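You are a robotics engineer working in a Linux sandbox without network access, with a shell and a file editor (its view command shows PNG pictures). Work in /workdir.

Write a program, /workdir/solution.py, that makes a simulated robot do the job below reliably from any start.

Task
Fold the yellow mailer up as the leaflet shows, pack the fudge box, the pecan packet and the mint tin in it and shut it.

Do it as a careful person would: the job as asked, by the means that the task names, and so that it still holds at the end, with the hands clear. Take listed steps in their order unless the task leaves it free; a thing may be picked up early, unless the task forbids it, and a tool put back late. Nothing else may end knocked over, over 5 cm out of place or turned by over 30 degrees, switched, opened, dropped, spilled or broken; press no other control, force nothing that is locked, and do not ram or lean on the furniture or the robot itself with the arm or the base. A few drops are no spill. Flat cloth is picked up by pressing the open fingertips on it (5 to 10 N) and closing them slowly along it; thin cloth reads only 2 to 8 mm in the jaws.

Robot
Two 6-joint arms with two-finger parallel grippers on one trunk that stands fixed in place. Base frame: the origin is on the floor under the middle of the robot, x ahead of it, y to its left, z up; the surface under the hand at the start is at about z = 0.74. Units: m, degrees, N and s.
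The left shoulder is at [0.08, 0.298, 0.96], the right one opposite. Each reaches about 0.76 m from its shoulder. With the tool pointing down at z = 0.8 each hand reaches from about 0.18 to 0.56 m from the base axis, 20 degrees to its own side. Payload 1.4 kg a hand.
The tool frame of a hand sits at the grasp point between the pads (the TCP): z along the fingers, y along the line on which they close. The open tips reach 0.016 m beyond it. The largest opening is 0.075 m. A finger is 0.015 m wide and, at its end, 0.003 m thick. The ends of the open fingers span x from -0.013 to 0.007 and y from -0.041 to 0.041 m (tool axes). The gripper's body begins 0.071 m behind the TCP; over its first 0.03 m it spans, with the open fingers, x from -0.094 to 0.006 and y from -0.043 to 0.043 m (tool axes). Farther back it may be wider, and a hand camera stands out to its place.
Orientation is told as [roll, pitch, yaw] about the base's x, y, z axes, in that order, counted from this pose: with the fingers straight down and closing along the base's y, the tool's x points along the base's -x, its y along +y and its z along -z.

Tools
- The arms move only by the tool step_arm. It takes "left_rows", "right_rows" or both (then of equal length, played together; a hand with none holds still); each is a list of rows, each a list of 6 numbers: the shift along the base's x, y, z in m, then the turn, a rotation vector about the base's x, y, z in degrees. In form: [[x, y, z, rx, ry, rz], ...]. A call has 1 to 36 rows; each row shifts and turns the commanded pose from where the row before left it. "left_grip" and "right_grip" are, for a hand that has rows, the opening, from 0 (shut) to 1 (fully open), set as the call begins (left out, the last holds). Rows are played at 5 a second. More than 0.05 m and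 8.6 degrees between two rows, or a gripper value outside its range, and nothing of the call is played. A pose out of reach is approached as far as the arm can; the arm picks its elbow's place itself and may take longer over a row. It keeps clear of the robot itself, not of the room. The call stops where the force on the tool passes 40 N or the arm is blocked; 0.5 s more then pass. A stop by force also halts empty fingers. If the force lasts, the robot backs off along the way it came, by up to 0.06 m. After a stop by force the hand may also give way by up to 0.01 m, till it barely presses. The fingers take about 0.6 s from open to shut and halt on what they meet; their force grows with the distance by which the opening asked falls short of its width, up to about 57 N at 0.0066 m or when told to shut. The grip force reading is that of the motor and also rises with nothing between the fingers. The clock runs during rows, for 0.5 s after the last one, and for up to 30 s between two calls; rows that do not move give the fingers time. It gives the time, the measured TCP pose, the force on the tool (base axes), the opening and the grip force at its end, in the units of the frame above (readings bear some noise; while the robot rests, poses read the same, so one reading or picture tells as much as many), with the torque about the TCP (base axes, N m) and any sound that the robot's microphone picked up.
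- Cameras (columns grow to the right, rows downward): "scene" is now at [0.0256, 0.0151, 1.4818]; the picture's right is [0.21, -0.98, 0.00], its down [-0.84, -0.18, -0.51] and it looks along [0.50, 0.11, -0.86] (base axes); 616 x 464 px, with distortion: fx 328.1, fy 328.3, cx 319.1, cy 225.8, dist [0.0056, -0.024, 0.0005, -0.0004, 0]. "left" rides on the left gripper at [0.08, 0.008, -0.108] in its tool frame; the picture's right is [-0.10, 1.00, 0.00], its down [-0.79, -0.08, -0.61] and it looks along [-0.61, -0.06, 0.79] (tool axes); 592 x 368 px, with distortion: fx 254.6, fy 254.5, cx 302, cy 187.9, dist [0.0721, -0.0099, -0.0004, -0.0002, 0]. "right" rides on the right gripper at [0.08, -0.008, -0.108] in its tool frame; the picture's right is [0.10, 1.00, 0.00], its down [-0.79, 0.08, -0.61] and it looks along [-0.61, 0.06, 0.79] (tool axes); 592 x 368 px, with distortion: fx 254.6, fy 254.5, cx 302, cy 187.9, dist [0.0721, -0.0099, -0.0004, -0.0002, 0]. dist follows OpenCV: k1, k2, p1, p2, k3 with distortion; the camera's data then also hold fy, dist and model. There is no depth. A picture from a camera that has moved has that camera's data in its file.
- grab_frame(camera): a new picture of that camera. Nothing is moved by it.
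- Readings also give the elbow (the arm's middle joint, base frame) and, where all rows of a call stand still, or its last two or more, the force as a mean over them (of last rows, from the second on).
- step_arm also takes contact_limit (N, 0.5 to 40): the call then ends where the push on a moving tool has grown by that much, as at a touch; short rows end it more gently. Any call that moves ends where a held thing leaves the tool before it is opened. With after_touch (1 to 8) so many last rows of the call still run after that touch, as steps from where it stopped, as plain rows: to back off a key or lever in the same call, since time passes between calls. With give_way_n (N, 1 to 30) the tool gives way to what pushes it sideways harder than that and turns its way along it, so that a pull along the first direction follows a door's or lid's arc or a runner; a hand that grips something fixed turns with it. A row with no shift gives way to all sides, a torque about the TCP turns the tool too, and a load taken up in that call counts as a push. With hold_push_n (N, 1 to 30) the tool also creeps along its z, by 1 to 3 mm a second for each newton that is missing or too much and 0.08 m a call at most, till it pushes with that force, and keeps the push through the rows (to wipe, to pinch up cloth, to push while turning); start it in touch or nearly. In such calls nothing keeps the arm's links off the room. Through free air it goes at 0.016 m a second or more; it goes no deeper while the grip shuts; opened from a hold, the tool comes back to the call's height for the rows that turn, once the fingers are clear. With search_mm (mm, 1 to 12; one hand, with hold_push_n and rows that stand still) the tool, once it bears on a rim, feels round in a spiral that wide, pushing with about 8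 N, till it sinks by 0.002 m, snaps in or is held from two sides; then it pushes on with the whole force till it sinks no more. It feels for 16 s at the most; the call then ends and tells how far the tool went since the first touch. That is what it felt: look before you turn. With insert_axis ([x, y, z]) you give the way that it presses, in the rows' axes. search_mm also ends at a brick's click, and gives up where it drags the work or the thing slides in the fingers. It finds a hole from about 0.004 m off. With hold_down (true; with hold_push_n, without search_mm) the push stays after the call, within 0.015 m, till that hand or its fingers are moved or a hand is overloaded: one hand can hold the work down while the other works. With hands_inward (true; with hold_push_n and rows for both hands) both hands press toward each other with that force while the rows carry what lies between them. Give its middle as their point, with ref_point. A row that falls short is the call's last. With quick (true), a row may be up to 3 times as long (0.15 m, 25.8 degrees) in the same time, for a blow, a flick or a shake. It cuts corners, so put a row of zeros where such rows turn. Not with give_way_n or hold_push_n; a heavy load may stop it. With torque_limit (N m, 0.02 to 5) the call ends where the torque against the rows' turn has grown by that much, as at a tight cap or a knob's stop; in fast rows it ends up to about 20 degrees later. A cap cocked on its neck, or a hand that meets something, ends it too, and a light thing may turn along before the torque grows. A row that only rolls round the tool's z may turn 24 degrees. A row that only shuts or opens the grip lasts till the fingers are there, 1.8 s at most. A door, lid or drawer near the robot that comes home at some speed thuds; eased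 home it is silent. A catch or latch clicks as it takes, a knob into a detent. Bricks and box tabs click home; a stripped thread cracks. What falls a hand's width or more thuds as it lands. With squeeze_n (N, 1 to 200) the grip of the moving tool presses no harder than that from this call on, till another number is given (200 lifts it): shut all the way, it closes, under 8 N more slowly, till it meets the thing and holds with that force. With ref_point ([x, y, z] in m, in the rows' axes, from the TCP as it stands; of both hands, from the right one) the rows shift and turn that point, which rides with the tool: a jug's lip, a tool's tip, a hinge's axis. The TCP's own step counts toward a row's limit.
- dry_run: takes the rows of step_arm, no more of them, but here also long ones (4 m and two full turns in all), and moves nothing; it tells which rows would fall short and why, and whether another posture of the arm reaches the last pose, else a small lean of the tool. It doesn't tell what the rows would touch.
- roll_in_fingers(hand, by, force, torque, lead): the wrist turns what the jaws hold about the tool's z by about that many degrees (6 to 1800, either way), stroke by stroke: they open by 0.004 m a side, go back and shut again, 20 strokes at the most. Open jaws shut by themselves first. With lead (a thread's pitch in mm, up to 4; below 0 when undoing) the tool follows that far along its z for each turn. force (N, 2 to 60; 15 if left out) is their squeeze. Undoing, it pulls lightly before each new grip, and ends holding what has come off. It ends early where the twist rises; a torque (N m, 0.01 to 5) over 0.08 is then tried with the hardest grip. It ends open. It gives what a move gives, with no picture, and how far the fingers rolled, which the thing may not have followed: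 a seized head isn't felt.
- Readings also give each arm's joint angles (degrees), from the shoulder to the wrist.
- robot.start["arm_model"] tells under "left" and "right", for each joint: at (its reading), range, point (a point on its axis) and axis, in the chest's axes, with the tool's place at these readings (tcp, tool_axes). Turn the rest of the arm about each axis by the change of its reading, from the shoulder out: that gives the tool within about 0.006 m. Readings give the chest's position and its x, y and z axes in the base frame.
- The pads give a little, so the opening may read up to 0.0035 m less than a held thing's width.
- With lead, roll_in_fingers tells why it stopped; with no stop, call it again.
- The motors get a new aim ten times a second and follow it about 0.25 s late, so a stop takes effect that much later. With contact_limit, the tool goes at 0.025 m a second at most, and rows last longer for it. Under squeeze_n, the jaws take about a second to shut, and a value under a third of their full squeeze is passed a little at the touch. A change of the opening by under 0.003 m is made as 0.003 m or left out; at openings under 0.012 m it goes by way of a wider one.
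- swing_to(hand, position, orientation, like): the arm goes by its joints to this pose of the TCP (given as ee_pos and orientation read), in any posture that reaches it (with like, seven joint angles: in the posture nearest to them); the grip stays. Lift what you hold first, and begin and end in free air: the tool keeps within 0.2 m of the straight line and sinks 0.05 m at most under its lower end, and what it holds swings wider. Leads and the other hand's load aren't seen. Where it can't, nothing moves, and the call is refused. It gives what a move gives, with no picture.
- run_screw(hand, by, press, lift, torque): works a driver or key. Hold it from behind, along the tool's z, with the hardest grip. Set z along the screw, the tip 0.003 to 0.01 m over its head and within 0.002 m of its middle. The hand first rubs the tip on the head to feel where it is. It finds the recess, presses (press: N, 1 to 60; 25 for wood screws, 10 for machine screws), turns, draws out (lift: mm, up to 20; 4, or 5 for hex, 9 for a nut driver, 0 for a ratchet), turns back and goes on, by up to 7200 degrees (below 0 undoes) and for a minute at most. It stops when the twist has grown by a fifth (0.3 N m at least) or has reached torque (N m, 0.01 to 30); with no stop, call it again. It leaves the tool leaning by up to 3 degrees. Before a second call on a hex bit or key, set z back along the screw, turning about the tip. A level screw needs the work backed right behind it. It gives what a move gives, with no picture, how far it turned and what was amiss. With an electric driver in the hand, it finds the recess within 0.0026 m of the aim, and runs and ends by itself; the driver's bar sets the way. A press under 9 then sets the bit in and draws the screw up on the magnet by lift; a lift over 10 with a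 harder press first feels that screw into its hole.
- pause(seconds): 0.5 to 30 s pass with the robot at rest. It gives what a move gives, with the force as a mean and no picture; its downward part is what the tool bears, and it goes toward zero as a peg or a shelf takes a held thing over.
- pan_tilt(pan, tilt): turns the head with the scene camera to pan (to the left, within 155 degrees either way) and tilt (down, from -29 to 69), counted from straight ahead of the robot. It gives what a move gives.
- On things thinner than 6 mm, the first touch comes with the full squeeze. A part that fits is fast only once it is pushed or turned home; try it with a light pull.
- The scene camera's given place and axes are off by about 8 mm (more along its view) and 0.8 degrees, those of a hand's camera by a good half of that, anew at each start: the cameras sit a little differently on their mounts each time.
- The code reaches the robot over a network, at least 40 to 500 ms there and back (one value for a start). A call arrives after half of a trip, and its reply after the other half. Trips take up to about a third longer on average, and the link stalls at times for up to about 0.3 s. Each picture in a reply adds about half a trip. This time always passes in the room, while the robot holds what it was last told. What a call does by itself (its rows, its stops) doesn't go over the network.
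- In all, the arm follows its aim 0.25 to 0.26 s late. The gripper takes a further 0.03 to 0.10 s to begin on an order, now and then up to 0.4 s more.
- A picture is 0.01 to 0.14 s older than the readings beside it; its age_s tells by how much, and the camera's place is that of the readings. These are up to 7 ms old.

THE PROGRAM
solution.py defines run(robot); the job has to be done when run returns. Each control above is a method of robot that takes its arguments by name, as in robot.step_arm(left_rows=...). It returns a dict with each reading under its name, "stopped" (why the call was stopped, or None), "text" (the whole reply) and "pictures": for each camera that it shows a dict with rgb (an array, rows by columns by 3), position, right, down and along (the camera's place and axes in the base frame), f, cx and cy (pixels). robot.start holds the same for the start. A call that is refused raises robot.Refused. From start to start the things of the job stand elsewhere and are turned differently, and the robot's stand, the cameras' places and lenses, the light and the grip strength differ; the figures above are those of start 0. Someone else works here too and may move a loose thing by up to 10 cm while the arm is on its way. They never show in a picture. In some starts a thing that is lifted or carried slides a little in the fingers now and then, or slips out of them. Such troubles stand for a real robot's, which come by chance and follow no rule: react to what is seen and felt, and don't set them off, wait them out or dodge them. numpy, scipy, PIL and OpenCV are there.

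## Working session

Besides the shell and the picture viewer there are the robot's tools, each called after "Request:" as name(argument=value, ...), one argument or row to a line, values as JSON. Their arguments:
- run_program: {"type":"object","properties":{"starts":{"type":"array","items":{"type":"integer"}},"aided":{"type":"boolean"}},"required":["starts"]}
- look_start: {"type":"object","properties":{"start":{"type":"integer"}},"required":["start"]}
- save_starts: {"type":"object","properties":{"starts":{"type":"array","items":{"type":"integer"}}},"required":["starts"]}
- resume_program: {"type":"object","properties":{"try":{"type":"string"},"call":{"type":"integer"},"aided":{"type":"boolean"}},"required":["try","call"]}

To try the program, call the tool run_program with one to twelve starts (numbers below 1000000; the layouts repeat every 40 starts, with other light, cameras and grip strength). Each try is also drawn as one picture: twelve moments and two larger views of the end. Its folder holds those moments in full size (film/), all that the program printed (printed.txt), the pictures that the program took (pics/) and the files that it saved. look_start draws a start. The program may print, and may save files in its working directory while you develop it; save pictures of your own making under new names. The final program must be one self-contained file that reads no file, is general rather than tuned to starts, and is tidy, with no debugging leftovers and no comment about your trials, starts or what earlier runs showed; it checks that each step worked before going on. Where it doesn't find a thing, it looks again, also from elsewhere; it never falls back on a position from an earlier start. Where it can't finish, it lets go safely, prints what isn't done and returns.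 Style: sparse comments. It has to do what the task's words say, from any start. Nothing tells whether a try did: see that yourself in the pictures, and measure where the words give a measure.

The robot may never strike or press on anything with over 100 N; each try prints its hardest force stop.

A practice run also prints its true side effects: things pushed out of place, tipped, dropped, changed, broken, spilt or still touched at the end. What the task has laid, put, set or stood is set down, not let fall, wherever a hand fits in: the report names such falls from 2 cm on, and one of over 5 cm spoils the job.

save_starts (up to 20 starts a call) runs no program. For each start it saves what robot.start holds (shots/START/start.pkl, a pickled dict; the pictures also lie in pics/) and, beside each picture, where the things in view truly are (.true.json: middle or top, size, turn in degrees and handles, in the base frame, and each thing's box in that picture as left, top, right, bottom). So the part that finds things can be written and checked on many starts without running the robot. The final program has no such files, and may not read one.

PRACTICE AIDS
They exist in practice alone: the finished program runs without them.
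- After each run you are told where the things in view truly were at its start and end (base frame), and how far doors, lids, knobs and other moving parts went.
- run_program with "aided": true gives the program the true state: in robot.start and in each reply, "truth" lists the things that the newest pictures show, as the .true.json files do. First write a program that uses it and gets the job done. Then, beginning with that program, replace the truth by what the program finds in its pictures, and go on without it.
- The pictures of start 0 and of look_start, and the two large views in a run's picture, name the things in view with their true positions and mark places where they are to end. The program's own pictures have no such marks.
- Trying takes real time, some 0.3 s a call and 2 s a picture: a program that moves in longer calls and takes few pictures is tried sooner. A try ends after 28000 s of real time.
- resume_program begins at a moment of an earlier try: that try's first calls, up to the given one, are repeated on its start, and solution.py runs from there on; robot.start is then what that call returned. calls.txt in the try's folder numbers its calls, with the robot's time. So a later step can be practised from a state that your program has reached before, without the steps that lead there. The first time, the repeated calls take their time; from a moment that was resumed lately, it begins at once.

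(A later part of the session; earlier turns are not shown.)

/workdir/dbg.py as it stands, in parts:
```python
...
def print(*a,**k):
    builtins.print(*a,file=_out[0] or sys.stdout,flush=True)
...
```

Request:
run_program(
  starts=[1,2,5,6,8,11,17,22,25,4,9,12],
  aided=true,
)

```text
start 1: the program ran to its end; ended at 776 s after 390 calls; force stops 0; side effects: care box left side is still touched; care box left inner is still touched; picture: runs/106_start1/film.png
truly, at the start (base frame, m): yellow mailer middle [0.518, -0.126, 0.741], turned 66.0 degrees; fudge box middle [0.485, 0.358, 0.749], turned -81.0 degrees; yellow mailer inside top [0.514, -0.124, 0.743], turned 66.0 degrees; pecan packet middle [0.347, 0.251, 0.748], turned -152.0 degrees; mint tin middle [0.363, -0.247, 0.748], turned -28.0 degrees; yellow mailer tuck flap middle [0.287, -0.025, 0.741], turned to -0.0 degrees (shut 90.0, open 0.0); yellow mailer right lid wing middle [0.403, 0.04, 0.741], turned to 0.0 degrees (shut 90.0, open 0.0); yellow mailer left inner wall middle [0.439, -0.306, 0.741], turned to 0.0 degrees (shut 90.0, open 0.0); yellow mailer lid middle [0.361, -0.057, 0.741], turned to -0.0 degrees (shut 90.0, open 0.0); yellow mailer left wall top middle [0.453, -0.274, 0.741], turned to 0.0 degrees (shut 90.0, open 0.0); yellow mailer right back ear middle [0.486, 0.013, 0.741], turned to 0.0 degrees (shut 90.0, open 0.0); yellow mailer left back ear middle [0.395, -0.196, 0.741], turned to 0.0 degrees (shut 90.0, open 0.0); yellow mailer left outer wall middle [0.468, -0.241, 0.741], turned to -0.0 degrees (shut 90.0, open 0.0); yellow mailer left lid wing middle [0.319, -0.154, 0.741], turned to 0.0 degrees (shut 90.0, open 0.0); yellow mailer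 back wall middle [0.439, -0.091, 0.741], turned to -0.0 degrees (shut 90.0, open 0.0); yellow mailer left front ear middle [0.551, -0.264, 0.741], turned to -0.0 degrees (shut 90.0, open 0.0)
truly, at the end (base frame, m): yellow mailer middle [0.257, 0.366, 0.959], turned -91.0 degrees; fudge box middle [0.485, 0.358, 0.749], turned -81.0 degrees; yellow mailer inside top [0.261, 0.366, 0.96], turned -91.0 degrees; pecan packet middle [0.365, 0.377, 0.748], turned 160.0 degrees; mint tin middle [0.365, -0.44, 0.748], turned 20.0 degrees; yellow mailer left wall top middle [0.269, 0.455, 1.025], turned to 78.6 degrees (shut 90.0, open 0.0); yellow mailer left inner wall middle [0.264, 0.452, 0.994], turned to 101.7 degrees (shut 90.0, open 0.0); yellow mailer left outer wall middle [0.264, 0.459, 0.993], turned to 89.7 degrees (shut 90.0, open 0.0); yellow mailer front wall middle [0.207, 0.366, 1.0], turned to 87.6 degrees (shut 90.0, open 0.0); yellow mailer left lid wing middle [0.336, 0.469, 1.067], turned to -1.0 degrees (shut 90.0, open 0.0); yellow mailer back wall middle [0.317, 0.365, 0.982], turned to 87.9 degrees (shut 90.0, open 0.0); yellow mailer lid middle [0.334, 0.363, 1.065], turned to -0.5 degrees (shut 90.0, open 0.0); yellow mailer right front ear middle [0.229, 0.272, 0.995], turned to 80.6 degrees (shut 90.0, open 0.0); yellow mailer tuck flap middle [0.351, 0.362, 1.145], turned to -0.0 degrees (shut 90.0, open 0.0); yellow mailer right back ear middle [0.292, 0.272, 0.984], turned to 81.1 degrees (shut 90.0, open 0.0); yellow mailer right outer wall middle [0.258, 0.245, 0.975], turned to 33.5 degrees (shut 90.0, open 0.0)
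truly, parts that move: yellow mailer tuck flap turns from 90 (shut) to 0 (open) degrees: -0 at the start, -0 to -0 on the way, -0 at the end; yellow mailer right lid wing turns from 90 (shut) to 0 (open) degrees: 0 at the start, 0 to 0.5 on the way, 0.3 at the end; yellow mailer left inner wall turns from 90 (shut) to 0 (open) degrees: 0 at the start, -0.7 to 112.9 on the way, 101.7 at the end; yellow mailer lid turns from 90 (shut) to 0 (open) degrees: -0 at the start, -1.4 to 0.4 on the way, -0.5 at the end; yellow mailer left wall top turns from 90 (shut) to 0 (open) degrees: 0 at the start, -4 to 99.2 on the way, 78.6 at the end; yellow mailer right back ear turns from 90 (shut) to 0 (open) degrees: 0 at the start, -5 to 142.4 on the way, 81.1 at the end; yellow mailer left back ear turns from 90 (shut) to 0 (open) degrees: 0 at the start, -4.7 to 146.7 on the way, 89.5 at the end; yellow mailer left outer wall turns from 90 (shut) to 0 (open) degrees: -0 at the start, -2.2 to 90.4 on the way, 89.7 at the end
DIGEST
[386] see q-31.85 err(328.8,-18.0,-57.0) 
[386] 772s TROUBLE fold_right_side the mailer does not look as it should  | M[0.257, 0.366, 0.959] y-91 t10 F=88 B=88 lfe=90 rfe=80 lbe=90 lo=89.7 lt=78.6 li=101.6 lw=-1 
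[388] see q-33.08 err(331.3,-17.9,-57.0) 
[388] 774s TROUBLE fold_right_side the mailer does not look as it should  | M[0.257, 0.366, 0.959] y-91 t10 F=88 B=88 lfe=90 rfe=80 lbe=90 lo=89.7 lt=78.6 li=101.7 lw=-1 
[390] see q-35.34 err(331.3,-17.9,-57.0) 
[390] 775s TROUBLE fold_right_side the mailer does not look as it should  | M[0.257, 0.366, 0.959] y-91 t10 F=88 B=88 lfe=90 rfe=81 lbe=90 lo=89.7 lt=78.6 li=101.7 lw=-1 
[390] FAILED Trouble('the mailer does not look as it should')
[390] 775s END 04:59:15 05:13:55 | M[0.257, 0.366, 0.959] y-91 t10 F=88 B=88 lfe=90 rfe=81 lbe=90 lo=89.7 lt=78.6 li=101.7 lw=-1

start 2: the program ran to its end; ended at 1312 s after 730 calls; force stops 0; side effects: none; picture: runs/106_start2/film.png
truly, at the start (base frame, m): yellow mailer middle [0.411, 0.076, 0.741], turned -160.0 degrees; fudge box middle [0.262, 0.341, 0.749], turned 42.0 degrees; yellow mailer inside top [0.412, 0.072, 0.743], turned -160.0 degrees; pecan packet middle [0.434, 0.341, 0.748], turned 17.0 degrees; mint tin middle [0.365, -0.325, 0.748], turned 91.0 degrees; yellow mailer right back ear middle [0.332, -0.042, 0.741], turned to 0.0 degrees (shut 90.0, open 0.0); yellow mailer right wall top middle [0.258, 0.022, 0.741], turned to 0.0 degrees (shut 90.0, open 0.0); yellow mailer right inner wall middle [0.225, 0.01, 0.741], turned to 0.0 degrees (shut 90.0, open 0.0); yellow mailer right lid wing middle [0.368, -0.121, 0.741], turned to 0.0 degrees (shut 90.0, open 0.0); yellow mailer right outer wall middle [0.292, 0.034, 0.741], turned to -0.0 degrees (shut 90.0, open 0.0); yellow mailer right front ear middle [0.275, 0.118, 0.741], turned to -0.0 degrees (shut 90.0, open 0.0); yellow mailer front wall middle [0.382, 0.157, 0.741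], turned to 0.0 degrees (shut 90.0, open 0.0); yellow mailer back wall middle [0.44, -0.006, 0.741], turned to -0.0 degrees (shut 90.0, open 0.0); yellow mailer lid middle [0.468, -0.086, 0.741], turned to -0.0 degrees (shut 90.0, open 0.0); yellow mailer tuck flap middle [0.495, -0.162, 0.741], turned to -0.0 degrees (shut 90.0, open 0.0); yellow mailer left front ear middle [0.489, 0.194, 0.741], turned to -0.0 degrees (shut 90.0, open 0.0)
truly, at the end (base frame, m): yellow mailer middle [0.468, 0.002, 0.741], turned -88.0 degrees; fudge box middle [0.462, 0.001, 0.752], turned 1.0 degrees; pecan packet middle [0.468, -0.001, 0.769], turned 2.0 degrees; mint tin middle [0.459, 0.005, 0.786], turned 2.0 degrees; yellow mailer left lid wing middle [0.536, 0.11, 0.858], turned to -1.1 degrees (shut 90.0, open 0.0); yellow mailer right lid wing middle [0.544, -0.101, 0.858], turned to -1.3 degrees (shut 90.0, open 0.0); yellow mailer left wall top middle [0.465, 0.092, 0.807], turned to 76.2 degrees (shut 90.0, open 0.0); yellow mailer right wall top middle [0.471, -0.088, 0.808], turned to 71.7 degrees (shut 90.0, open 0.0); yellow mailer left back ear middle [0.5, 0.093, 0.776], turned to 89.4 degrees (shut 90.0, open 0.0); yellow mailer right back ear middle [0.506, -0.087, 0.776], turned to 89.5 degrees (shut 90.0, open 0.0); yellow mailer left outer wall middle [0.465, 0.096, 0.774], turned to 89.6 degrees (shut 90.0, open 0.0); yellow mailer left inner wall middle [0.465, 0.089, 0.776], turned to 103.0 degrees (shut 90.0, open 0.0); yellow mailer right outer wall middle [0.472, -0.091, 0.774], turned to 89.8 degrees (shut 90.0, open 0.0); yellow mailer right inner wall middle [0.471, -0.084, 0.777], turned to 107.4 degrees (shut 90.0, open 0.0); yellow mailer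 lid middle [0.54, 0.005, 0.858], turned to -1.5 degrees (shut 90.0, open 0.0); yellow mailer left front ear middle [0.431, 0.091, 0.776], turned to 89.4 degrees (shut 90.0, open 0.0)
truly, parts that move: yellow mailer right back ear turns from 90 (shut) to 0 (open) degrees: 0 at the start, -11.3 to 144.5 on the way, 89.5 at the end; yellow mailer right wall top turns from 90 (shut) to 0 (open) degrees: 0 at the start, -2.1 to 87.5 on the way, 71.7 at the end; yellow mailer right inner wall turns from 90 (shut) to 0 (open) degrees: 0 at the start, -0.1 to 113.7 on the way, 107.4 at the end; yellow mailer right lid wing turns from 90 (shut) to 0 (open) degrees: 0 at the start, -1.3 to 1.4 on the way, -1.3 at the end; yellow mailer right outer wall turns from 90 (shut) to 0 (open) degrees: -0 at the start, -0.8 to 90.4 on the way, 89.8 at the end; yellow mailer right front ear turns from 90 (shut) to 0 (open) degrees: -0 at the start, -7.5 to 148.9 on the way, 89.5 at the end; yellow mailer front wall turns from 90 (shut) to 0 (open) degrees: 0 at the start, -0.3 to 140.7 on the way, 82.4 at the end; yellow mailer back wall turns from 90 (shut) to 0 (open) degrees: -0 at the start, -0.1 to 139.9 on the way, 82.1 at the end
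DIGEST
[503] 948s TROUBLE not locked right | M[0.432, 0.028, 0.741] y-85 t0 F=83 B=83 lfe=90 lo=90.1 lt=77.3 li=102.9 ro=50 rt=45 ri=67.8 
[666] 1222s TROUBLE fold_wings the left wing is not in the fingers check_hold | M[0.468, 0.002, 0.741] y-88 t0 F=83 B=82 rfe=90 lbe=89 rbe=90 lo=89.6 lt=76.2 li=103.0 ro=
[682] 1244s TROUBLE fold_wings the left wing is not in the fingers check_hold | M[0.468, 0.002, 0.741] y-88 t0 F=83 B=82 rfe=90 lbe=89 rbe=90 lo=89.6 lt=76.2 li=103.0 ro=
[698] 1266s TROUBLE fold_wings the left wing is not in the fingers check_hold | M[0.468, 0.002, 0.741] y-88 t0 F=83 B=82 rfe=90 lbe=89 rbe=90 lo=89.6 lt=76.2 li=103.0 ro=
[714] 1289s TROUBLE fold_wings the left wing is not in the fingers check_hold | M[0.468, 0.002, 0.741] y-88 t0 F=83 B=82 rfe=90 lbe=89 rbe=90 lo=89.6 lt=76.2 li=103.0 ro=
[730] 1312s TROUBLE fold_wings the left wing is not in the fingers check_hold | M[0.468, 0.002, 0.741] y-88 t0 F=83 B=82 lfe=89 lbe=89 rbe=90 lo=89.6 lt=76.2 li=103.0 ro=
[730] FAILED Trouble('the left wing is not in the fingers')
[730] 1312s END 04:59:31 05:23:27 | M[0.468, 0.002, 0.741] y-88 t0 F=83 B=82 lfe=89 lbe=89 rbe=90 lo=89.6 lt=76.2 li=103.0 ro=89.8 rt=71.7 ri=107.4 L=-2 lw=-1 rw=-1

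start 5: the program ran to its end; ended at 1003 s after 549 calls; force stops 0; side effects: none; picture: runs/106_start5/film.png
truly, at the start (base frame, m): yellow mailer middle [0.342, -0.091, 0.741], turned -89.0 degrees; fudge box middle [0.292, 0.199, 0.749], turned 75.0 degrees; yellow mailer inside top [0.346, -0.091, 0.743], turned -89.0 degrees; pecan packet middle [0.491, 0.238, 0.748], turned -126.0 degrees; mint tin middle [0.584, -0.305, 0.748], turned 133.0 degrees; yellow mailer front wall middle [0.255, -0.093, 0.741], turned to 0.0 degrees (shut 90.0, open 0.0); yellow mailer right front ear middle [0.259, -0.206, 0.741], turned to -0.0 degrees (shut 90.0, open 0.0); yellow mailer right outer wall middle [0.345, -0.217, 0.741], turned to -0.0 degrees (shut 90.0, open 0.0); yellow mailer left front ear middle [0.254, 0.021, 0.741], turned to -0.0 degrees (shut 90.0, open 0.0); yellow mailer back wall middle [0.428, -0.089, 0.741], turned to -0.0 degrees (shut 90.0, open 0.0); yellow mailer left wall top middle [0.338, 0.071, 0.741], turned to 0.0 degrees (shut 90.0, open 0.0); yellow mailer left outer wall middle [0.339, 0.035, 0.741], turned to -0.0 degrees (shut 90.0, open 0.0); yellow mailer right wall top middle [0.345, -0.253, 0.741], turned to 0.0 degrees (shut 90.0, open 0.0); yellow mailer left inner wall middle [0.337, 0.106, 0.741], turned to 0.0 degrees (shut 90.0, open 0.0); yellow mailer right back ear middle [0.429, -0.202, 0.741], turned to 0.0 degrees (shut 90.0, open 0.0); yellow mailer right inner wall middle [0.346, -0.288, 0.741], turned to 0.0 degrees (shut 90.0, open 0.0)
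truly, at the end (base frame, m): yellow mailer middle [0.432, -0.006, 0.741], turned -89.0 degrees; pecan packet middle [0.428, -0.01, 0.769], turned -180.0 degrees
truly, parts that move: yellow mailer front wall turns from 90 (shut) to 0 (open) degrees: 0 at the start, 0 to 140 on the way, 89.3 at the end; yellow mailer right front ear turns from 90 (shut) to 0 (open) degrees: -0 at the start, -5 to 151.5 on the way, 89.5 at the end; yellow mailer right outer wall turns from 90 (shut) to 0 (open) degrees: -0 at the start, -1.7 to 90.4 on the way, 89.6 at the end; yellow mailer left front ear turns from 90 (shut) to 0 (open) degrees: -0 at the start, -18.1 to 152.8 on the way, 89.5 at the end; yellow mailer back wall turns from 90 (shut) to 0 (open) degrees: -0 at the start, -0.4 to 139.6 on the way, 91 at the end; yellow mailer left wall top turns from 90 (shut) to 0 (open) degrees: 0 at the start, -3.6 to 98.9 on the way, 81 at the end; yellow mailer left outer wall turns from 90 (shut) to 0 (open) degrees: -0 at the start, -0.1 to 90.4 on the way, 89.6 at the end; yellow mailer right wall top turns from 90 (shut) to 0 (open) degrees: 0 at the start, -3.5 to 98.6 on the way, 88.7 at the end
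DIGEST
[549] 1003s END 04:59:33 05:17:37 | M[0.432, -0.006, 0.741] y-89 t0

start 6: the program ran to its end; ended at 1174 s after 571 calls; force stops 1, the hardest at 40 N; side effects: none; picture: runs/106_start6/film.png
truly, at the start (base frame, m): yellow mailer middle [0.335, 0.0, 0.741], turned -86.0 degrees; fudge box middle [0.413, 0.23, 0.749], turned 84.0 degrees; yellow mailer inside top [0.339, 0.0, 0.743], turned -86.0 degrees; pecan packet middle [0.581, 0.24, 0.748], turned -137.0 degrees; mint tin middle [0.415, -0.377, 0.748], turned -81.0 degrees; yellow mailer left wall top middle [0.325, 0.161, 0.741], turned to 0.0 degrees (shut 90.0, open 0.0); yellow mailer right outer wall middle [0.343, -0.126, 0.741], turned to -0.0 degrees (shut 90.0, open 0.0); yellow mailer left inner wall middle [0.323, 0.197, 0.741], turned to 0.0 degrees (shut 90.0, open 0.0); yellow mailer left outer wall middle [0.328, 0.126, 0.741], turned to -0.0 degrees (shut 90.0, open 0.0); yellow mailer right front ear middle [0.258, -0.119, 0.741], turned to -0.0 degrees (shut 90.0, open 0.0); yellow mailer right wall top middle [0.346, -0.162, 0.741], turned to 0.0 degrees (shut 90.0, open 0.0); yellow mailer left back ear middle [0.413, 0.119, 0.741], turned to 0.0 degrees (shut 90.0, open 0.0); yellow mailer right inner wall middle [0.348, -0.197, 0.741], turned to 0.0 degrees (shut 90.0, open 0.0); yellow mailer right back ear middle [0.427, -0.108, 0.741], turned to 0.0 degrees (shut 90.0, open 0.0); yellow mailer front wall middle [0.249, -0.006, 0.741], turned to 0.0 degrees (shut 90.0, open 0.0); yellow mailer left front ear middle [0.243, 0.108, 0.741], turned to -0.0 degrees (shut 90.0, open 0.0)
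truly, at the end (base frame, m): yellow mailer middle [0.444, 0.012, 0.741], turned -84.0 degrees; pecan packet middle [0.442, 0.006, 0.769], turned -174.0 degrees
truly, parts that move: yellow mailer left wall top turns from 90 (shut) to 0 (open) degrees: 0 at the start, -3.8 to 99 on the way, 80.9 at the end; yellow mailer right outer wall turns from 90 (shut) to 0 (open) degrees: -0 at the start, -2 to 90.4 on the way, 89.6 at the end; yellow mailer left inner wall turns from 90 (shut) to 0 (open) degrees: 0 at the start, 0 to 111.8 on the way, 98.4 at the end; yellow mailer left outer wall turns from 90 (shut) to 0 (open) degrees: -0 at the start, -0.2 to 90.4 on the way, 89.6 at the end; yellow mailer right front ear turns from 90 (shut) to 0 (open) degrees: -0 at the start, -5.1 to 154.4 on the way, 89.5 at the end; yellow mailer right wall top turns from 90 (shut) to 0 (open) degrees: 0 at the start, -3.5 to 99.1 on the way, 90.5 at the end; yellow mailer left back ear turns from 90 (shut) to 0 (open) degrees: 0 at the start, -4.6 to 144.6 on the way, 89.5 at the end; yellow mailer right inner wall turns from 90 (shut) to 0 (open) degrees: 0 at the start, -0.8 to 105.4 on the way, 88.8 at the end
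DIGEST
[156] 330s TROUBLE raise_wall stopped in row 12 (right hand): the force on the tool passed its limit at 40 N (the readings are from after the stop); the commanded pose is
[423] 882s TROUBLE pack the pecan packet is not in the fingers lay_in>pick>check_load | M[0.447, 0.011, 0.741] y-89 t0 F=89 B=89 lfe=90 lbe=90 lo=89.7 lt=81.0 li=98.7 
[571] 1174s END 04:58:53 05:20:03 | M[0.444, 0.012, 0.741] y-84 t0

start 8: the program ran to its end; ended at 936 s after 518 calls; force stops 0; side effects: none; picture: runs/106_start8/film.png
truly, at the start (base frame, m): yellow mailer middle [0.411, 0.033, 0.741], turned 174.0 degrees; fudge box middle [0.244, 0.453, 0.749], turned -79.0 degrees; yellow mailer inside top [0.41, 0.029, 0.743], turned 174.0 degrees; pecan packet middle [0.563, 0.25, 0.748], turned -90.0 degrees; mint tin middle [0.238, -0.258, 0.748], turned 81.0 degrees; yellow mailer right back ear middle [0.288, -0.04, 0.741], turned to 0.0 degrees (shut 90.0, open 0.0); yellow mailer right outer wall middle [0.286, 0.046, 0.741], turned to -0.0 degrees (shut 90.0, open 0.0); yellow mailer right wall top middle [0.25, 0.05, 0.741], turned to 0.0 degrees (shut 90.0, open 0.0); yellow mailer right inner wall middle [0.215, 0.054, 0.741], turned to 0.0 degrees (shut 90.0, open 0.0); yellow mailer right lid wing middle [0.287, -0.126, 0.741], turned to 0.0 degrees (shut 90.0, open 0.0); yellow mailer back wall middle [0.401, -0.054, 0.741], turned to -0.0 degrees (shut 90.0, open 0.0); yellow mailer right front ear middle [0.307, 0.13, 0.741], turned to -0.0 degrees (shut 90.0, open 0.0); yellow mailer lid middle [0.392, -0.138, 0.741], turned to -0.0 degrees (shut 90.0, open 0.0); yellow mailer front wall middle [0.42, 0.118, 0.741], turned to 0.0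 degrees (shut 90.0, open 0.0); yellow mailer tuck flap middle [0.383, -0.219, 0.741], turned to -0.0 degrees (shut 90.0, open 0.0); yellow mailer left back ear middle [0.515, -0.064, 0.741], turned to 0.0 degrees (shut 90.0, open 0.0)
truly, at the end (base frame, m): yellow mailer middle [0.437, 0.0, 0.741], turned -88.0 degrees; pecan packet middle [0.435, -0.005, 0.769], turned -179.0 degrees; mint tin middle [0.444, 0.006, 0.786], turned 2.0 degrees
truly, parts that move: yellow mailer right back ear turns from 90 (shut) to 0 (open) degrees: 0 at the start, -10.6 to 146.1 on the way, 89.5 at the end; yellow mailer right outer wall turns from 90 (shut) to 0 (open) degrees: -0 at the start, -1.9 to 90.4 on the way, 89.6 at the end; yellow mailer right wall top turns from 90 (shut) to 0 (open) degrees: 0 at the start, -2.7 to 98.4 on the way, 93.2 at the end; yellow mailer right inner wall turns from 90 (shut) to 0 (open) degrees: 0 at the start, -0.1 to 111 on the way, 86.2 at the end; yellow mailer right lid wing turns from 90 (shut) to 0 (open) degrees: 0 at the start, 0 to 95.2 on the way, 88.9 at the end; yellow mailer back wall turns from 90 (shut) to 0 (open) degrees: -0 at the start, -0.2 to 140.1 on the way, 90.8 at the end; yellow mailer right front ear turns from 90 (shut) to 0 (open) degrees: -0 at the start, -7.1 to 149 on the way, 89.5 at the end; yellow mailer lid turns from 90 (shut) to 0 (open) degrees: -0 at the start, -1.6 to 88 on the way, 81.9 at the end
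DIGEST
[132] see q0.97 err(2.6,-4.9,2.2) 
[518] 936s END 04:58:53 05:16:26 | M[0.437, 0.0, 0.741] y-88 t0

start 11: the program ran to its end; ended at 1026 s after 549 calls; force stops 0; side effects: none; picture: runs/106_start11/film.png
truly, at the start (base frame, m): yellow mailer middle [0.362, -0.248, 0.741], turned -30.0 degrees; fudge box middle [0.251, 0.009, 0.749], turned -111.0 degrees; yellow mailer inside top [0.364, -0.245, 0.743], turned -30.0 degrees; pecan packet middle [0.229, 0.19, 0.748], turned -83.0 degrees; mint tin middle [0.195, -0.486, 0.748], turned 102.0 degrees; yellow mailer front wall middle [0.318, -0.323, 0.741], turned to 0.0 degrees (shut 90.0, open 0.0); yellow mailer left lid wing middle [0.356, -0.047, 0.741], turned to 0.0 degrees (shut 90.0, open 0.0); yellow mailer left back ear middle [0.306, -0.117, 0.741], turned to 0.0 degrees (shut 90.0, open 0.0); yellow mailer right front ear middle [0.417, -0.379, 0.741], turned to -0.0 degrees (shut 90.0, open 0.0); yellow mailer left front ear middle [0.22, -0.265, 0.741], turned to -0.0 degrees (shut 90.0, open 0.0); yellow mailer left inner wall middle [0.191, -0.149, 0.741], turned to 0.0 degrees (shut 90.0, open 0.0); yellow mailer left wall top middle [0.222, -0.167, 0.741], turned to 0.0 degrees (shut 90.0, open 0.0); yellow mailer right outer wall middle [0.471, -0.311, 0.741], turned to -0.0 degrees (shut 90.0, open 0.0); yellow mailer left outer wall middle [0.253, -0.185, 0.741], turned to -0.0 degrees (shut 90.0, open 0.0); yellow mailer right wall top middle [0.502, -0.329, 0.741], turned to 0.0 degrees (shut 90.0, open 0.0); yellow mailer lid middle [0.448, -0.1, 0.741], turned to -0.0 degrees (shut 90.0, open 0.0)
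truly, at the end (base frame, m): yellow mailer middle [0.435, -0.004, 0.741], turned -87.0 degrees; pecan packet middle [0.44, -0.006, 0.769], turned 1.0 degrees
truly, parts that move: yellow mailer front wall turns from 90 (shut) to 0 (open) degrees: 0 at the start, 0 to 140.7 on the way, 89.3 at the end; yellow mailer left lid wing turns from 90 (shut) to 0 (open) degrees: 0 at the start, 0 to 100 on the way, 89.1 at the end; yellow mailer left back ear turns from 90 (shut) to 0 (open) degrees: 0 at the start, -5.2 to 142.1 on the way, 89.5 at the end; yellow mailer right front ear turns from 90 (shut) to 0 (open) degrees: -0 at the start, -8.4 to 147.8 on the way, 89.5 at the end; yellow mailer left front ear turns from 90 (shut) to 0 (open) degrees: -0 at the start, -5.7 to 145.2 on the way, 89.5 at the end; yellow mailer left inner wall turns from 90 (shut) to 0 (open) degrees: 0 at the start, 0 to 109.5 on the way, 98.8 at the end; yellow mailer left wall top turns from 90 (shut) to 0 (open) degrees: 0 at the start, -3.5 to 99 on the way, 80.5 at the end; yellow mailer right outer wall turns from 90 (shut) to 0 (open) degrees: -0 at the start, -1.3 to 90.4 on the way, 89.6 at the end
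DIGEST
[147] see q0.98 err(2.1,-5.5,1.5) 
[422] 794s TROUBLE pack stopped in row 1 (right hand): the held thing left the tool; the commanded pose is now the measured one lay_in>park>set_down>move>play | M[0.435, 
[549] 1025s END 04:58:53 05:17:21 | M[0.435, -0.004, 0.741] y-87 t0

start 17: the program ran to its end; ended at 1112 s after 566 calls; force stops 0; side effects: none; picture: runs/106_start17/film.png
truly, at the start (base frame, m): yellow mailer middle [0.423, 0.134, 0.741], turned 55.0 degrees; fudge box middle [0.287, 0.399, 0.749], turned 51.0 degrees; yellow mailer inside top [0.42, 0.137, 0.743], turned 55.0 degrees; pecan packet middle [0.479, 0.461, 0.748], turned -28.0 degrees; mint tin middle [0.343, -0.254, 0.748], turned 67.0 degrees; yellow mailer left inner wall middle [0.31, -0.027, 0.741], turned to 0.0 degrees (shut 90.0, open 0.0); yellow mailer right lid wing middle [0.344, 0.32, 0.741], turned to 0.0 degrees (shut 90.0, open 0.0); yellow mailer left wall top middle [0.33, 0.002, 0.741], turned to 0.0 degrees (shut 90.0, open 0.0); yellow mailer left outer wall middle [0.351, 0.031, 0.741], turned to -0.0 degrees (shut 90.0, open 0.0); yellow mailer left back ear middle [0.288, 0.09, 0.741], turned to 0.0 degrees (shut 90.0, open 0.0); yellow mailer right back ear middle [0.419, 0.276, 0.741], turned to 0.0 degrees (shut 90.0, open 0.0); yellow mailer lid middle [0.283, 0.233, 0.741], turned to -0.0 degrees (shut 90.0, open 0.0); yellow mailer tuck flap middle [0.217, 0.28, 0.741], turned to -0.0 degrees (shut 90.0, open 0.0); yellow mailer left front ear middle [0.427, -0.008, 0.741], turned to -0.0 degrees (shut 90.0, open 0.0); yellow mailer back wall middle [0.352, 0.184, 0.741], turned to -0.0 degrees (shut 90.0, open 0.0);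 yellow mailer left lid wing middle [0.222, 0.147, 0.741], turned to 0.0 degrees (shut 90.0, open 0.0)
truly, at the end (base frame, m): yellow mailer middle [0.437, 0.007, 0.741], turned -84.0 degrees; pecan packet middle [0.428, 0.008, 0.769], turned 7.0 degrees
truly, parts that move: yellow mailer left inner wall turns from 90 (shut) to 0 (open) degrees: 0 at the start, -0.1 to 111.9 on the way, 86.9 at the end; yellow mailer right lid wing turns from 90 (shut) to 0 (open) degrees: 0 at the start, 0 to 95.4 on the way, 89.1 at the end; yellow mailer left wall top turns from 90 (shut) to 0 (open) degrees: 0 at the start, -3.6 to 98.6 on the way, 92.4 at the end; yellow mailer left outer wall turns from 90 (shut) to 0 (open) degrees: -0 at the start, -1.6 to 90.4 on the way, 89.6 at the end; yellow mailer left back ear turns from 90 (shut) to 0 (open) degrees: 0 at the start, -15.3 to 143.9 on the way, 89.5 at the end; yellow mailer right back ear turns from 90 (shut) to 0 (open) degrees: 0 at the start, -5.5 to 144.5 on the way, 89.5 at the end; yellow mailer lid turns from 90 (shut) to 0 (open) degrees: -0 at the start, -1.5 to 91.5 on the way, 91.5 at the end; yellow mailer tuck flap turns from 90 (shut) to 0 (open) degrees: -0 at the start, -0 to 116.6 on the way, 88.1 at the end
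DIGEST
[63] 120s TROUBLE clear_table the fudge box is not in the fingers park>pick>check_load | M[0.423, 0.134, 0.741] y55 t0 
[139] 268s TROUBLE raise_wall the left front ear is not in the fingers take>pinch>check_hold | M[0.432, 0.159, 0.742] y61 t0 lfe=13 
[566] 1112s END 04:59:33 05:18:10 | M[0.437, 0.007, 0.741] y-84 t0

start 22: the program ran to its end; ended at 954 s after 534 calls; force stops 1, the hardest at 40 N; side effects: none; picture: runs/106_start22/film.png
truly, at the start (base frame, m): yellow mailer middle [0.468, 0.041, 0.741], turned 73.0 degrees; fudge box middle [0.351, 0.493, 0.749], turned 165.0 degrees; yellow mailer inside top [0.464, 0.043, 0.743], turned 73.0 degrees; pecan packet middle [0.475, 0.373, 0.748], turned -1.0 degrees; mint tin middle [0.269, -0.122, 0.748], turned 152.0 degrees; yellow mailer left lid wing middle [0.273, -0.01, 0.741], turned to 0.0 degrees (shut 90.0, open 0.0); yellow mailer left back ear middle [0.353, -0.043, 0.741], turned to 0.0 degrees (shut 90.0, open 0.0); yellow mailer lid middle [0.303, 0.092, 0.741], turned to -0.0 degrees (shut 90.0, open 0.0); yellow mailer tuck flap middle [0.226, 0.115, 0.741], turned to -0.0 degrees (shut 90.0, open 0.0); yellow mailer back wall middle [0.385, 0.067, 0.741], turned to -0.0 degrees (shut 90.0, open 0.0); yellow mailer right lid wing middle [0.334, 0.193, 0.741], turned to 0.0 degrees (shut 90.0, open 0.0); yellow mailer left outer wall middle [0.431, -0.079, 0.741], turned to -0.0 degrees (shut 90.0, open 0.0); yellow mailer left wall top middle [0.42, -0.113, 0.741], turned to 0.0 degrees (shut 90.0, open 0.0); yellow mailer left inner wall middle [0.41, -0.147, 0.741], turned to 0.0 degrees (shut 90.0, open 0.0); yellow mailer right back ear middle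 [0.419, 0.175, 0.741], turned to 0.0 degrees (shut 90.0, open 0.0); yellow mailer right inner wall middle [0.525, 0.23, 0.741], turned to 0.0 degrees (shut 90.0, open 0.0)
truly, at the end (base frame, m): pecan packet middle [0.437, -0.005, 0.769], turned 6.0 degrees
truly, parts that move: yellow mailer left lid wing turns from 90 (shut) to 0 (open) degrees: 0 at the start, 0 to 101.4 on the way, 89.1 at the end; yellow mailer left back ear turns from 90 (shut) to 0 (open) degrees: 0 at the start, -5.1 to 144.6 on the way, 89.5 at the end; yellow mailer lid turns from 90 (shut) to 0 (open) degrees: -0 at the start, -2.4 to 91.4 on the way, 91.3 at the end; yellow mailer tuck flap turns from 90 (shut) to 0 (open) degrees: -0 at the start, -0 to 118.6 on the way, 88.3 at the end; yellow mailer back wall turns from 90 (shut) to 0 (open) degrees: -0 at the start, -0.1 to 139.8 on the way, 91.2 at the end; yellow mailer right lid wing turns from 90 (shut) to 0 (open) degrees: 0 at the start, -20.5 to 94 on the way, 89.1 at the end; yellow mailer left outer wall turns from 90 (shut) to 0 (open) degrees: -0 at the start, -0.1 to 90.4 on the way, 89.6 at the end; yellow mailer left wall top turns from 90 (shut) to 0 (open) degrees: 0 at the start, -2.7 to 98.5 on the way, 91.3 at the end
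DIGEST
[157] see q0.91 err(1.3,-9.3,-3.3) 
[161] 308s TROUBLE fold_ears the mailer has moved hold_front>take>near>approach | M[0.391, -0.012, 0.742] y-83 t0 F=70 lfe=-3 rfe=-1 lw=1 
[436] 784s TROUBLE shut stopped in row 8 (left hand): the force on the tool passed its limit at 40 N (the readings are from after the stop); the commanded pose is now the
[503] 890s TROUBLE shut a move fell short tuck_flap>lift>move>play | M[0.442, -0.005, 0.741] y-86 t0 F=90 B=91 lfe=90 lo=89.6 lt=91.4 li=88.0 ro=89.6 rt=92.1 L=82 lw=89 r
[534] 954s END 04:59:11 05:15:40 | M[0.437, -0.004, 0.741] y-84 t0

start 25: the program ran to its end; ended at 1050 s after 585 calls; force stops 0; side effects: none; picture: runs/106_start25/film.png
truly, at the start (base frame, m): yellow mailer middle [0.452, -0.044, 0.741], turned -116.0 degrees; fudge box middle [0.579, 0.346, 0.749], turned 100.0 degrees; yellow mailer inside top [0.455, -0.046, 0.743], turned -116.0 degrees; pecan packet middle [0.707, 0.111, 0.748], turned -92.0 degrees; mint tin middle [0.705, -0.29, 0.748], turned 50.0 degrees; yellow mailer right inner wall middle [0.364, -0.221, 0.741], turned to 0.0 degrees (shut 90.0, open 0.0); yellow mailer right wall top middle [0.38, -0.189, 0.741], turned to 0.0 degrees (shut 90.0, open 0.0); yellow mailer right outer wall middle [0.396, -0.157, 0.741], turned to -0.0 degrees (shut 90.0, open 0.0); yellow peg middle [0.435, 0.88, 0.748], turned 8.0 degrees; yellow mailer right back ear middle [0.477, -0.184, 0.741], turned to 0.0 degrees (shut 90.0, open 0.0); yellow mailer right front ear middle [0.325, -0.108, 0.741], turned to -0.0 degrees (shut 90.0, open 0.0)
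truly, at the end (base frame, m): yellow mailer middle [0.446, -0.008, 0.741], turned -88.0 degrees; pecan packet middle [0.448, -0.013, 0.769], turned -179.0 degrees
truly, parts that move: yellow mailer right inner wall turns from 90 (shut) to 0 (open) degrees: 0 at the start, 0 to 106.9 on the way, 86.7 at the end; yellow mailer right wall top turns from 90 (shut) to 0 (open) degrees: 0 at the start, -2.5 to 99.1 on the way, 92.6 at the end; yellow mailer right outer wall turns from 90 (shut) to 0 (open) degrees: -0 at the start, -2.2 to 90.4 on the way, 89.6 at the end; yellow mailer right back ear turns from 90 (shut) to 0 (open) degrees: 0 at the start, -5 to 145.5 on the way, 89.5 at the end; yellow mailer right front ear turns from 90 (shut) to 0 (open) degrees: -0 at the start, -5.4 to 149.6 on the way, 89.5 at the end; yellow mailer front wall turns from 90 (shut) to 0 (open) degrees: 0 at the start, -0.5 to 140.5 on the way, 89.3 at the end; yellow mailer left front ear turns from 90 (shut) to 0 (open) degrees: -0 at the start, -15.2 to 148.7 on the way, 89.5 at the end; yellow mailer left outer wall turns from 90 (shut) to 0 (open) degrees: -0 at the start, -1.4 to 90.4 on the way, 89.6 at the end
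DIGEST
[55] 96s TROUBLE clear_table stopped in row 2 (right hand): the held thing left the tool; the commanded pose is now the measured one park>play | M[0.452, -0.044, 0.741] y
[414] 769s TROUBLE pack stopped in row 21 (left hand): the held thing left the tool; the commanded pose is now the measured one lay_in>park>play | M[0.45, -0.008, 0.741] 
[585] 1050s END 04:59:30 05:17:44 | M[0.446, -0.008, 0.741] y-88 t0

start 4: the program ran to its end; ended at 1210 s after 555 calls; force stops 0; side effects: none; picture: runs/106_start4/film.png
truly, at the start (base frame, m): yellow mailer middle [0.398, 0.005, 0.741], turned -167.0 degrees; fudge box middle [0.494, 0.411, 0.749], turned 131.0 degrees; yellow mailer inside top [0.399, 0.001, 0.743], turned -167.0 degrees; pecan packet middle [0.478, 0.261, 0.748], turned -143.0 degrees; mint tin middle [0.238, -0.207, 0.748], turned -129.0 degrees; yellow mailer front wall middle [0.379, 0.089, 0.741], turned to 0.0 degrees (shut 90.0, open 0.0); yellow mailer right front ear middle [0.268, 0.063, 0.741], turned to -0.0 degrees (shut 90.0, open 0.0); yellow mailer right outer wall middle [0.275, -0.022, 0.741], turned to -0.0 degrees (shut 90.0, open 0.0); yellow mailer right wall top middle [0.24, -0.03, 0.741], turned to 0.0 degrees (shut 90.0, open 0.0); yellow mailer right inner wall middle [0.206, -0.038, 0.741], turned to 0.0 degrees (shut 90.0, open 0.0); yellow mailer left front ear middle [0.49, 0.113, 0.741], turned to -0.0 degrees (shut 90.0, open 0.0); yellow mailer right back ear middle [0.306, -0.103, 0.741], turned to 0.0 degrees (shut 90.0, open 0.0); yellow mailer back wall middle [0.417, -0.079, 0.741], turned to -0.0 degrees (shut 90.0, open 0.0); yellow mailer right lid wing middle [0.332,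 -0.185, 0.741], turned to 0.0 degrees (shut 90.0, open 0.0); yellow mailer left outer wall middle [0.521, 0.033, 0.741], turned to -0.0 degrees (shut 90.0, open 0.0); yellow mailer lid middle [0.435, -0.162, 0.741], turned to -0.0 degrees (shut 90.0, open 0.0)
truly, at the end (base frame, m): yellow mailer middle [0.435, -0.007, 0.741], turned -87.0 degrees; pecan packet middle [0.438, -0.012, 0.769], turned -178.0 degrees
truly, parts that move: yellow mailer front wall turns from 90 (shut) to 0 (open) degrees: 0 at the start, 0 to 140.7 on the way, 89.3 at the end; yellow mailer right front ear turns from 90 (shut) to 0 (open) degrees: -0 at the start, -7.6 to 156.1 on the way, 89.5 at the end; yellow mailer right outer wall turns from 90 (shut) to 0 (open) degrees: -0 at the start, -0.4 to 90.4 on the way, 89.6 at the end; yellow mailer right wall top turns from 90 (shut) to 0 (open) degrees: 0 at the start, -2.4 to 94 on the way, 92.5 at the end; yellow mailer right inner wall turns from 90 (shut) to 0 (open) degrees: 0 at the start, -0.1 to 111.4 on the way, 86.9 at the end; yellow mailer left front ear turns from 90 (shut) to 0 (open) degrees: -0 at the start, -5.8 to 152.4 on the way, 89.5 at the end; yellow mailer right back ear turns from 90 (shut) to 0 (open) degrees: 0 at the start, -5.1 to 140 on the way, 89.5 at the end; yellow mailer back wall turns from 90 (shut) to 0 (open) degrees: -0 at the start, -0.2 to 139.6 on the way, 91 at the end
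DIGEST
[241] 548s TROUBLE ear right back ear | M[0.394, -0.001, 0.742] y-91 t0 F=78 B=64 lfe=80 rfe=-1 rbe=27 lo=39 lt=1 li=24 rt=-1 ri=19 rw=-6 
[386] 860s TROUBLE pack stopped in row 11 (left hand): the held thing left the tool; the commanded pose is now the measured one lay_in>play | M[0.443, -0.011, 0.741] y-92
[555] 1209s END 04:58:53 05:20:08 | M[0.435, -0.007, 0.741] y-87 t0

start 9: the program ran to its end; ended at 1094 s after 559 calls; force stops 0; side effects: none; picture: runs/106_start9/film.png
truly, at the start (base frame, m): yellow mailer middle [0.394, 0.171, 0.741], turned -146.0 degrees; fudge box middle [0.386, 0.449, 0.749], turned -166.0 degrees; yellow mailer inside top [0.396, 0.168, 0.743], turned -146.0 degrees; pecan packet middle [0.487, 0.427, 0.748], turned -105.0 degrees; mint tin middle [0.267, -0.33, 0.748], turned 107.0 degrees; yellow mailer right inner wall middle [0.23, 0.061, 0.741], turned to 0.0 degrees (shut 90.0, open 0.0); yellow mailer right wall top middle [0.259, 0.08, 0.741], turned to 0.0 degrees (shut 90.0, open 0.0); yellow mailer right outer wall middle [0.289, 0.1, 0.741], turned to -0.0 degrees (shut 90.0, open 0.0); yellow mailer right back ear middle [0.347, 0.037, 0.741], turned to 0.0 degrees (shut 90.0, open 0.0); yellow mailer front wall middle [0.345, 0.242, 0.741], turned to 0.0 degrees (shut 90.0, open 0.0); yellow mailer left front ear middle [0.44, 0.305, 0.741], turned to -0.0 degrees (shut 90.0, open 0.0); yellow mailer right front ear middle [0.252, 0.178, 0.741], turned to -0.0 degrees (shut 90.0, open 0.0); yellow mailer right lid wing middle [0.402, -0.03, 0.741], turned to 0.0 degrees (shut 90.0, open 0.0); yellow mailer back wall middle [0.442, 0.099, 0.741], turned to -0.0 degrees (shut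 90.0, open 0.0); yellow mailer left outer wall middle [0.498, 0.241, 0.741], turned to -0.0 degrees (shut 90.0, open 0.0); yellow mailer lid middle [0.49, 0.029, 0.741], turned to -0.0 degrees (shut 90.0, open 0.0)
truly, at the end (base frame, m): yellow mailer middle [0.373, -0.039, 0.787], turned -84.0 degrees; fudge box middle [0.386, 0.449, 0.749], turned -166.0 degrees; yellow mailer inside top [0.376, -0.039, 0.784], turned -84.0 degrees; pecan packet middle [0.487, 0.427, 0.748], turned -105.0 degrees; mint tin middle [0.267, -0.33, 0.748], turned 107.0 degrees; yellow mailer right inner wall middle [0.458, -0.186, 0.831], turned to 15.8 degrees (shut 90.0, open 0.0); yellow mailer right wall top middle [0.43, -0.173, 0.814], turned to 1.1 degrees (shut 90.0, open 0.0); yellow mailer right front ear middle [0.392, -0.134, 0.841], turned to 73.2 degrees (shut 90.0, open 0.0); yellow mailer right outer wall middle [0.406, -0.151, 0.8], turned to 47.3 degrees (shut 90.0, open 0.0); yellow mailer left wall top middle [0.399, 0.103, 0.814], turned to 39.3 degrees (shut 90.0, open 0.0); yellow mailer right back ear middle [0.443, -0.128, 0.765], turned to 73.7 degrees (shut 90.0, open 0.0); yellow mailer left front ear middle [0.371, 0.056, 0.84], turned to 77.8 degrees (shut 90.0, open 0.0)
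truly, parts that move: yellow mailer right inner wall turns from 90 (shut) to 0 (open) degrees: 0 at the start, 0 to 47.1 on the way, 15.8 at the end; yellow mailer right wall top turns from 90 (shut) to 0 (open) degrees: 0 at the start, -3.7 to 4.8 on the way, 1.1 at the end; yellow mailer right outer wall turns from 90 (shut) to 0 (open) degrees: -0 at the start, -0.5 to 90.4 on the way, 47.3 at the end; yellow mailer right back ear turns from 90 (shut) to 0 (open) degrees: 0 at the start, -6 to 145.3 on the way, 73.7 at the end; yellow mailer front wall turns from 90 (shut) to 0 (open) degrees: 0 at the start, 0 to 140.7 on the way, 74.6 at the end; yellow mailer left front ear turns from 90 (shut) to 0 (open) degrees: -0 at the start, -5.5 to 152.3 on the way, 77.8 at the end; yellow mailer right front ear turns from 90 (shut) to 0 (open) degrees: -0 at the start, -13.9 to 144.5 on the way, 73.2 at the end; yellow mailer right lid wing turns from 90 (shut) to 0 (open) degrees: 0 at the start, -19.8 to 3.1 on the way, -6 at the end
DIGEST
[553] see q0.76 err(-1.1,70.0,0.5) 
[553] 1084s TROUBLE fold_left_side the mailer has moved hold_front>take>near>approach | M[0.375, -0.033, 0.788] y-83 t59 F=132 lfe=78 rfe=73 lo=46 lt=39 li=67.8 ro=47 rt=
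[555] see q0.76 err(-1.0,70.0,0.5) 
[557] see q0.67 err(26.8,64.2,-0.0) 
[559] see q0.76 err(-1.0,67.0,0.6) 
[559] 1094s TROUBLE fold_left_side the mailer has moved hold_front>take>near>approach | M[0.373, -0.039, 0.787] y-84 t57 F=131 B=2 rfe=73 rbe=74 lt=39 ro=47 rt=1 ri=16 
[559] FAILED Moved('the mailer has moved')
[559] 1094s END 04:59:10 05:22:45 | M[0.373, -0.039, 0.787] y-84 t57 F=131 B=2 rfe=73 rbe=74 lt=39 ro=47 rt=1 ri=16

start 12: the program ran to its end; ended at 943 s after 544 calls; force stops 2, the hardest at 40 N; side effects: none; picture: runs/106_start12/film.png
truly, at the start (base frame, m): yellow mailer middle [0.456, -0.019, 0.741], turned 115.0 degrees; fudge box middle [0.388, 0.23, 0.749], turned -168.0 degrees; yellow mailer inside top [0.452, -0.021, 0.743], turned 115.0 degrees; pecan packet middle [0.508, 0.281, 0.748], turned 82.0 degrees; mint tin middle [0.414, -0.343, 0.748], turned -47.0 degrees; yellow mailer lid middle [0.3, -0.091, 0.741], turned to -0.0 degrees (shut 90.0, open 0.0); yellow mailer left lid wing middle [0.345, -0.187, 0.741], turned to 0.0 degrees (shut 90.0, open 0.0); yellow mailer tuck flap middle [0.227, -0.126, 0.741], turned to -0.0 degrees (shut 90.0, open 0.0); yellow mailer back wall middle [0.377, -0.056, 0.741], turned to -0.0 degrees (shut 90.0, open 0.0); yellow mailer left back ear middle [0.427, -0.158, 0.741], turned to 0.0 degrees (shut 90.0, open 0.0); yellow mailer right lid wing middle [0.255, 0.005, 0.741], turned to 0.0 degrees (shut 90.0, open 0.0); yellow mailer right back ear middle [0.33, 0.048, 0.741], turned to 0.0 degrees (shut 90.0, open 0.0); yellow mailer left outer wall middle [0.509, -0.133, 0.741], turned to -0.0 degrees (shut 90.0, open 0.0); yellow mailer left wall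 top middle [0.524, -0.166, 0.741], turned to 0.0 degrees (shut 90.0, open 0.0); yellow mailer left inner wall middle [0.539, -0.198, 0.741], turned to 0.0 degrees (shut 90.0, open 0.0); yellow mailer right outer wall middle [0.402, 0.095, 0.741], turned to -0.0 degrees (shut 90.0, open 0.0)
truly, at the end (base frame, m): yellow mailer middle [0.449, -0.008, 0.741], turned -88.0 degrees; pecan packet middle [0.451, -0.01, 0.769], turned -180.0 degrees
truly, parts that move: yellow mailer lid turns from 90 (shut) to 0 (open) degrees: -0 at the start, -1.7 to 91.5 on the way, 91.5 at the end; yellow mailer left lid wing turns from 90 (shut) to 0 (open) degrees: 0 at the start, -17.6 to 101.1 on the way, 89.1 at the end; yellow mailer tuck flap turns from 90 (shut) to 0 (open) degrees: -0 at the start, -0 to 116.6 on the way, 88.1 at the end; yellow mailer back wall turns from 90 (shut) to 0 (open) degrees: -0 at the start, -0.2 to 139.7 on the way, 91 at the end; yellow mailer left back ear turns from 90 (shut) to 0 (open) degrees: 0 at the start, -5 to 144.1 on the way, 90 at the end; yellow mailer right lid wing turns from 90 (shut) to 0 (open) degrees: 0 at the start, 0 to 94.7 on the way, 89.1 at the end; yellow mailer right back ear turns from 90 (shut) to 0 (open) degrees: 0 at the start, -4.8 to 144.8 on the way, 89.5 at the end; yellow mailer left outer wall turns from 90 (shut) to 0 (open) degrees: -0 at the start, -2.2 to 90.4 on the way, 89.6 at the end
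DIGEST
[544] 943s END 04:59:11 05:15:53 | M[0.449, -0.008, 0.741] y-88 t0
```

```bash
cd /workdir; for r in 1 2 5 6 8 11 17 22 25 4 9 12; do echo "== $r"; grep -h "squeezed\|gripped\|dragged\|click\|seated" runs/106_start$r/dbg.txt | python3 -c "
import sys,re
o=''
for l in sys.stdin:
    m=re.match(r'\[(\d+)\] (\w+) ([lr])\[\s*(\S+)\s+(\S+)\s+(\S+)\].*? w([\d.]+)/(\d+)',l)
    if not m: o+=' '+'C'*l.count('click'); continue
    t=re.search(' '+m[3]+r't=([-\d.]+)',l); t=t[1] if t else '?'
    o+={'squeezed':f'\n {m[1]}{m[3]} SQ z{m[6]} w{m[7]} t{t}','gripped':f' |g{m[8]}','dragged':f' z{m[6]} t{t}','seated':f' SEAT({m[4]},{m[5]},{m[6]}) t{t}'}[m[2]]
print(o[1:900])"; done
```

```text
== 1
 311l SQ z25 w11.8 t68.9 |g27 z20 t67.2 |g55 z18 t67.4 |g48 z17 t67.1 |g2 z10 t78.7 |g7 z11 t79.3 |g10 CC z11 t79.5 SEAT(-92,-47,43) t79.3
== 2
 356l SQ z22 w11.4 t68.6 |g22 z19 t67.5 |g13 z15 t74.2 |g53 z16 t73.2 |g4 z11 t76.0 |g10 z11 t77.4 |g22 z13 t76.7 |g9 z11 t77.6 |g52 z13 t75.5 |g6 z10 t76.2
 443r SQ z26 w9.9 t67.6 |g9 z17 t73.7 |g13 z14 t76.4 |g30 z14 t75.2 |g8 z13 t75.7 |g28 z13 t74.3 |g6 z11 t74.5 |g56 z11 t72.8 |g4 z10 t70.7 |g35 z11 t66.4
 510r SQ z23 w9.7 t68.6 |g10 z16 t71.7 |g13 z13 t73.8 |g30 z13 t73.0 |g9 z12 t75.6 |g56 z12 t73.9 |g4 z11 t69.7 |g9 z11 t71.5 |g26 z13 t68.6 |g8 z12 t70.7
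== 5
 313l SQ z25 w10.6 t68.4 |g29 z23 t75.0 |g9 CC z17 t79.6 SEAT(-84,-37,47) t79.9
 352r SQ z26 w9.6 t71.4 |g28 z21 t76.8 |g8 CC z18 t79.7 SEAT(88,-26,69) t90.0
== 6
 321l SQ z23 w11.0 t68.7 |g20 z23 t68.6 |g6 CC z17 t79.5 SEAT(-84,-35,46) t80.5
 360r SQ z24 w9.6 t74.8 |g28 z18 t77.8 |g0 CC z7 t84.6 SEAT(85,-26,70) t91.4
== 8
 285l SQ z22 w11.5 t69.1 |g28 z22 t70.2 |g8 CC z17 t79.5 SEAT(-87,-38,48) t79.7
 324r SQ z25 w10.2 t69.0 |g30 z22 t70.9 |g8 CC z18 t79.8 SEAT(85,-22,68) t94.7
== 11
 307l SQ z23 w11.1 t70.7 |g17 z21 t78.9 CC SEAT(-86,-38,55) t79.8
 340r SQ z25 w10.0 t77.6 |g9 CC z19 t79.6 SEAT(86,-21,70) t94.9
== 17
 341l SQ z22 w10.6 t68.1 |g14 z21 t77.7 |g12 CC z17 t79.7 SEAT(-84,-22,68) t94.7
 380r SQ z26 w9.9 t69.0 |g7 CC z18 t79.6 SEAT(85,-21,70) t88.9
== 22
 284l SQ z22 w10.7 t68.3 |g21 z20 t73.8 |g6 CC z14 t79.5 SEAT(-86,-25,69) t94.0
 323r SQ z27 w10.1 t69.4 |g7 CC z19 t79.8 SEAT(87,-25,70) t93.5
== 25
 332l SQ z24 w10.5 t68.7 |g24 z20 t68.0 |g7 CC z16 t79.8 SEAT(-86,-25,69) t94.0
 371r SQ z26 w10.1 t73.2 |g29 z19 t76.9 |g7 CC z18 t79.7 SEAT(87,-25,71) t94.0
== 4
 290l SQ z23 w11.2 t69.7 |g25 z20 t68.0 |g12 z17 t77.1 |g6 z16 t78.7 |g11 CC z16 t79.5 SEAT(-86,-40,45) t79.3
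 342r SQ z27 w10.5 t68.5 |g23 z23 t77.1 |g7 CC z16 t79.5 SEAT(87,-25,69) t94.0
== 9
 260l SQ z23 w11.0 t68.0 |g17 z21 t67.7 |g54 z18 t66.3 |g2 z8 t68.1 |g20 z14 t67.7 |g14 z15 t66.7 |g47 z16 t66.5 |g5 z10 t68.1 |g9 z12 t71.6 |g5 z12 t67.5
 335l SQ z22 w9.5 t63.5 |g12 z19 t65.5 |g12 z15 t67.0 |g26 z16 t66.7 |g16 z17 t67.2 |g6 z14 t67.5 |g54 z15 t66.7 |g4 z12 t66.7 |g11 z12 t67.5 |g10 z11 t67.7
 404l SQ z22 w9.5 t64.7 |g6 z15 t70.2 |g11 z14 t73.1 |g13 z14 t72.5 |g12 z13 t72.3 |g12 z15 t72.2 |g9 z13 t69.0 |g12 z13 t68.4 |g12 z13 t68.4 |g28 z13 t67.5
 469l SQ z21 w9.5 t65.3 |g7 z15 t66.3 |g18 z13 t67.8 |g12 z13 t68.0 |g12 z13 t68.4 |g12 z12 t68.6 |g12 z13 t68.3 |g11 z13 t68.6 |g11 z12 t68.8 |g11 z11 t68.4
== 12
 323l SQ z23 w10.6 t69.4 |g12 CC z19 t79.5 SEAT(-86,-26,68) t94.0
 356r SQ z27 w10.2 t68.5 |g10 CC z21 t80.0 SEAT(86,-25,69) t84.9
```

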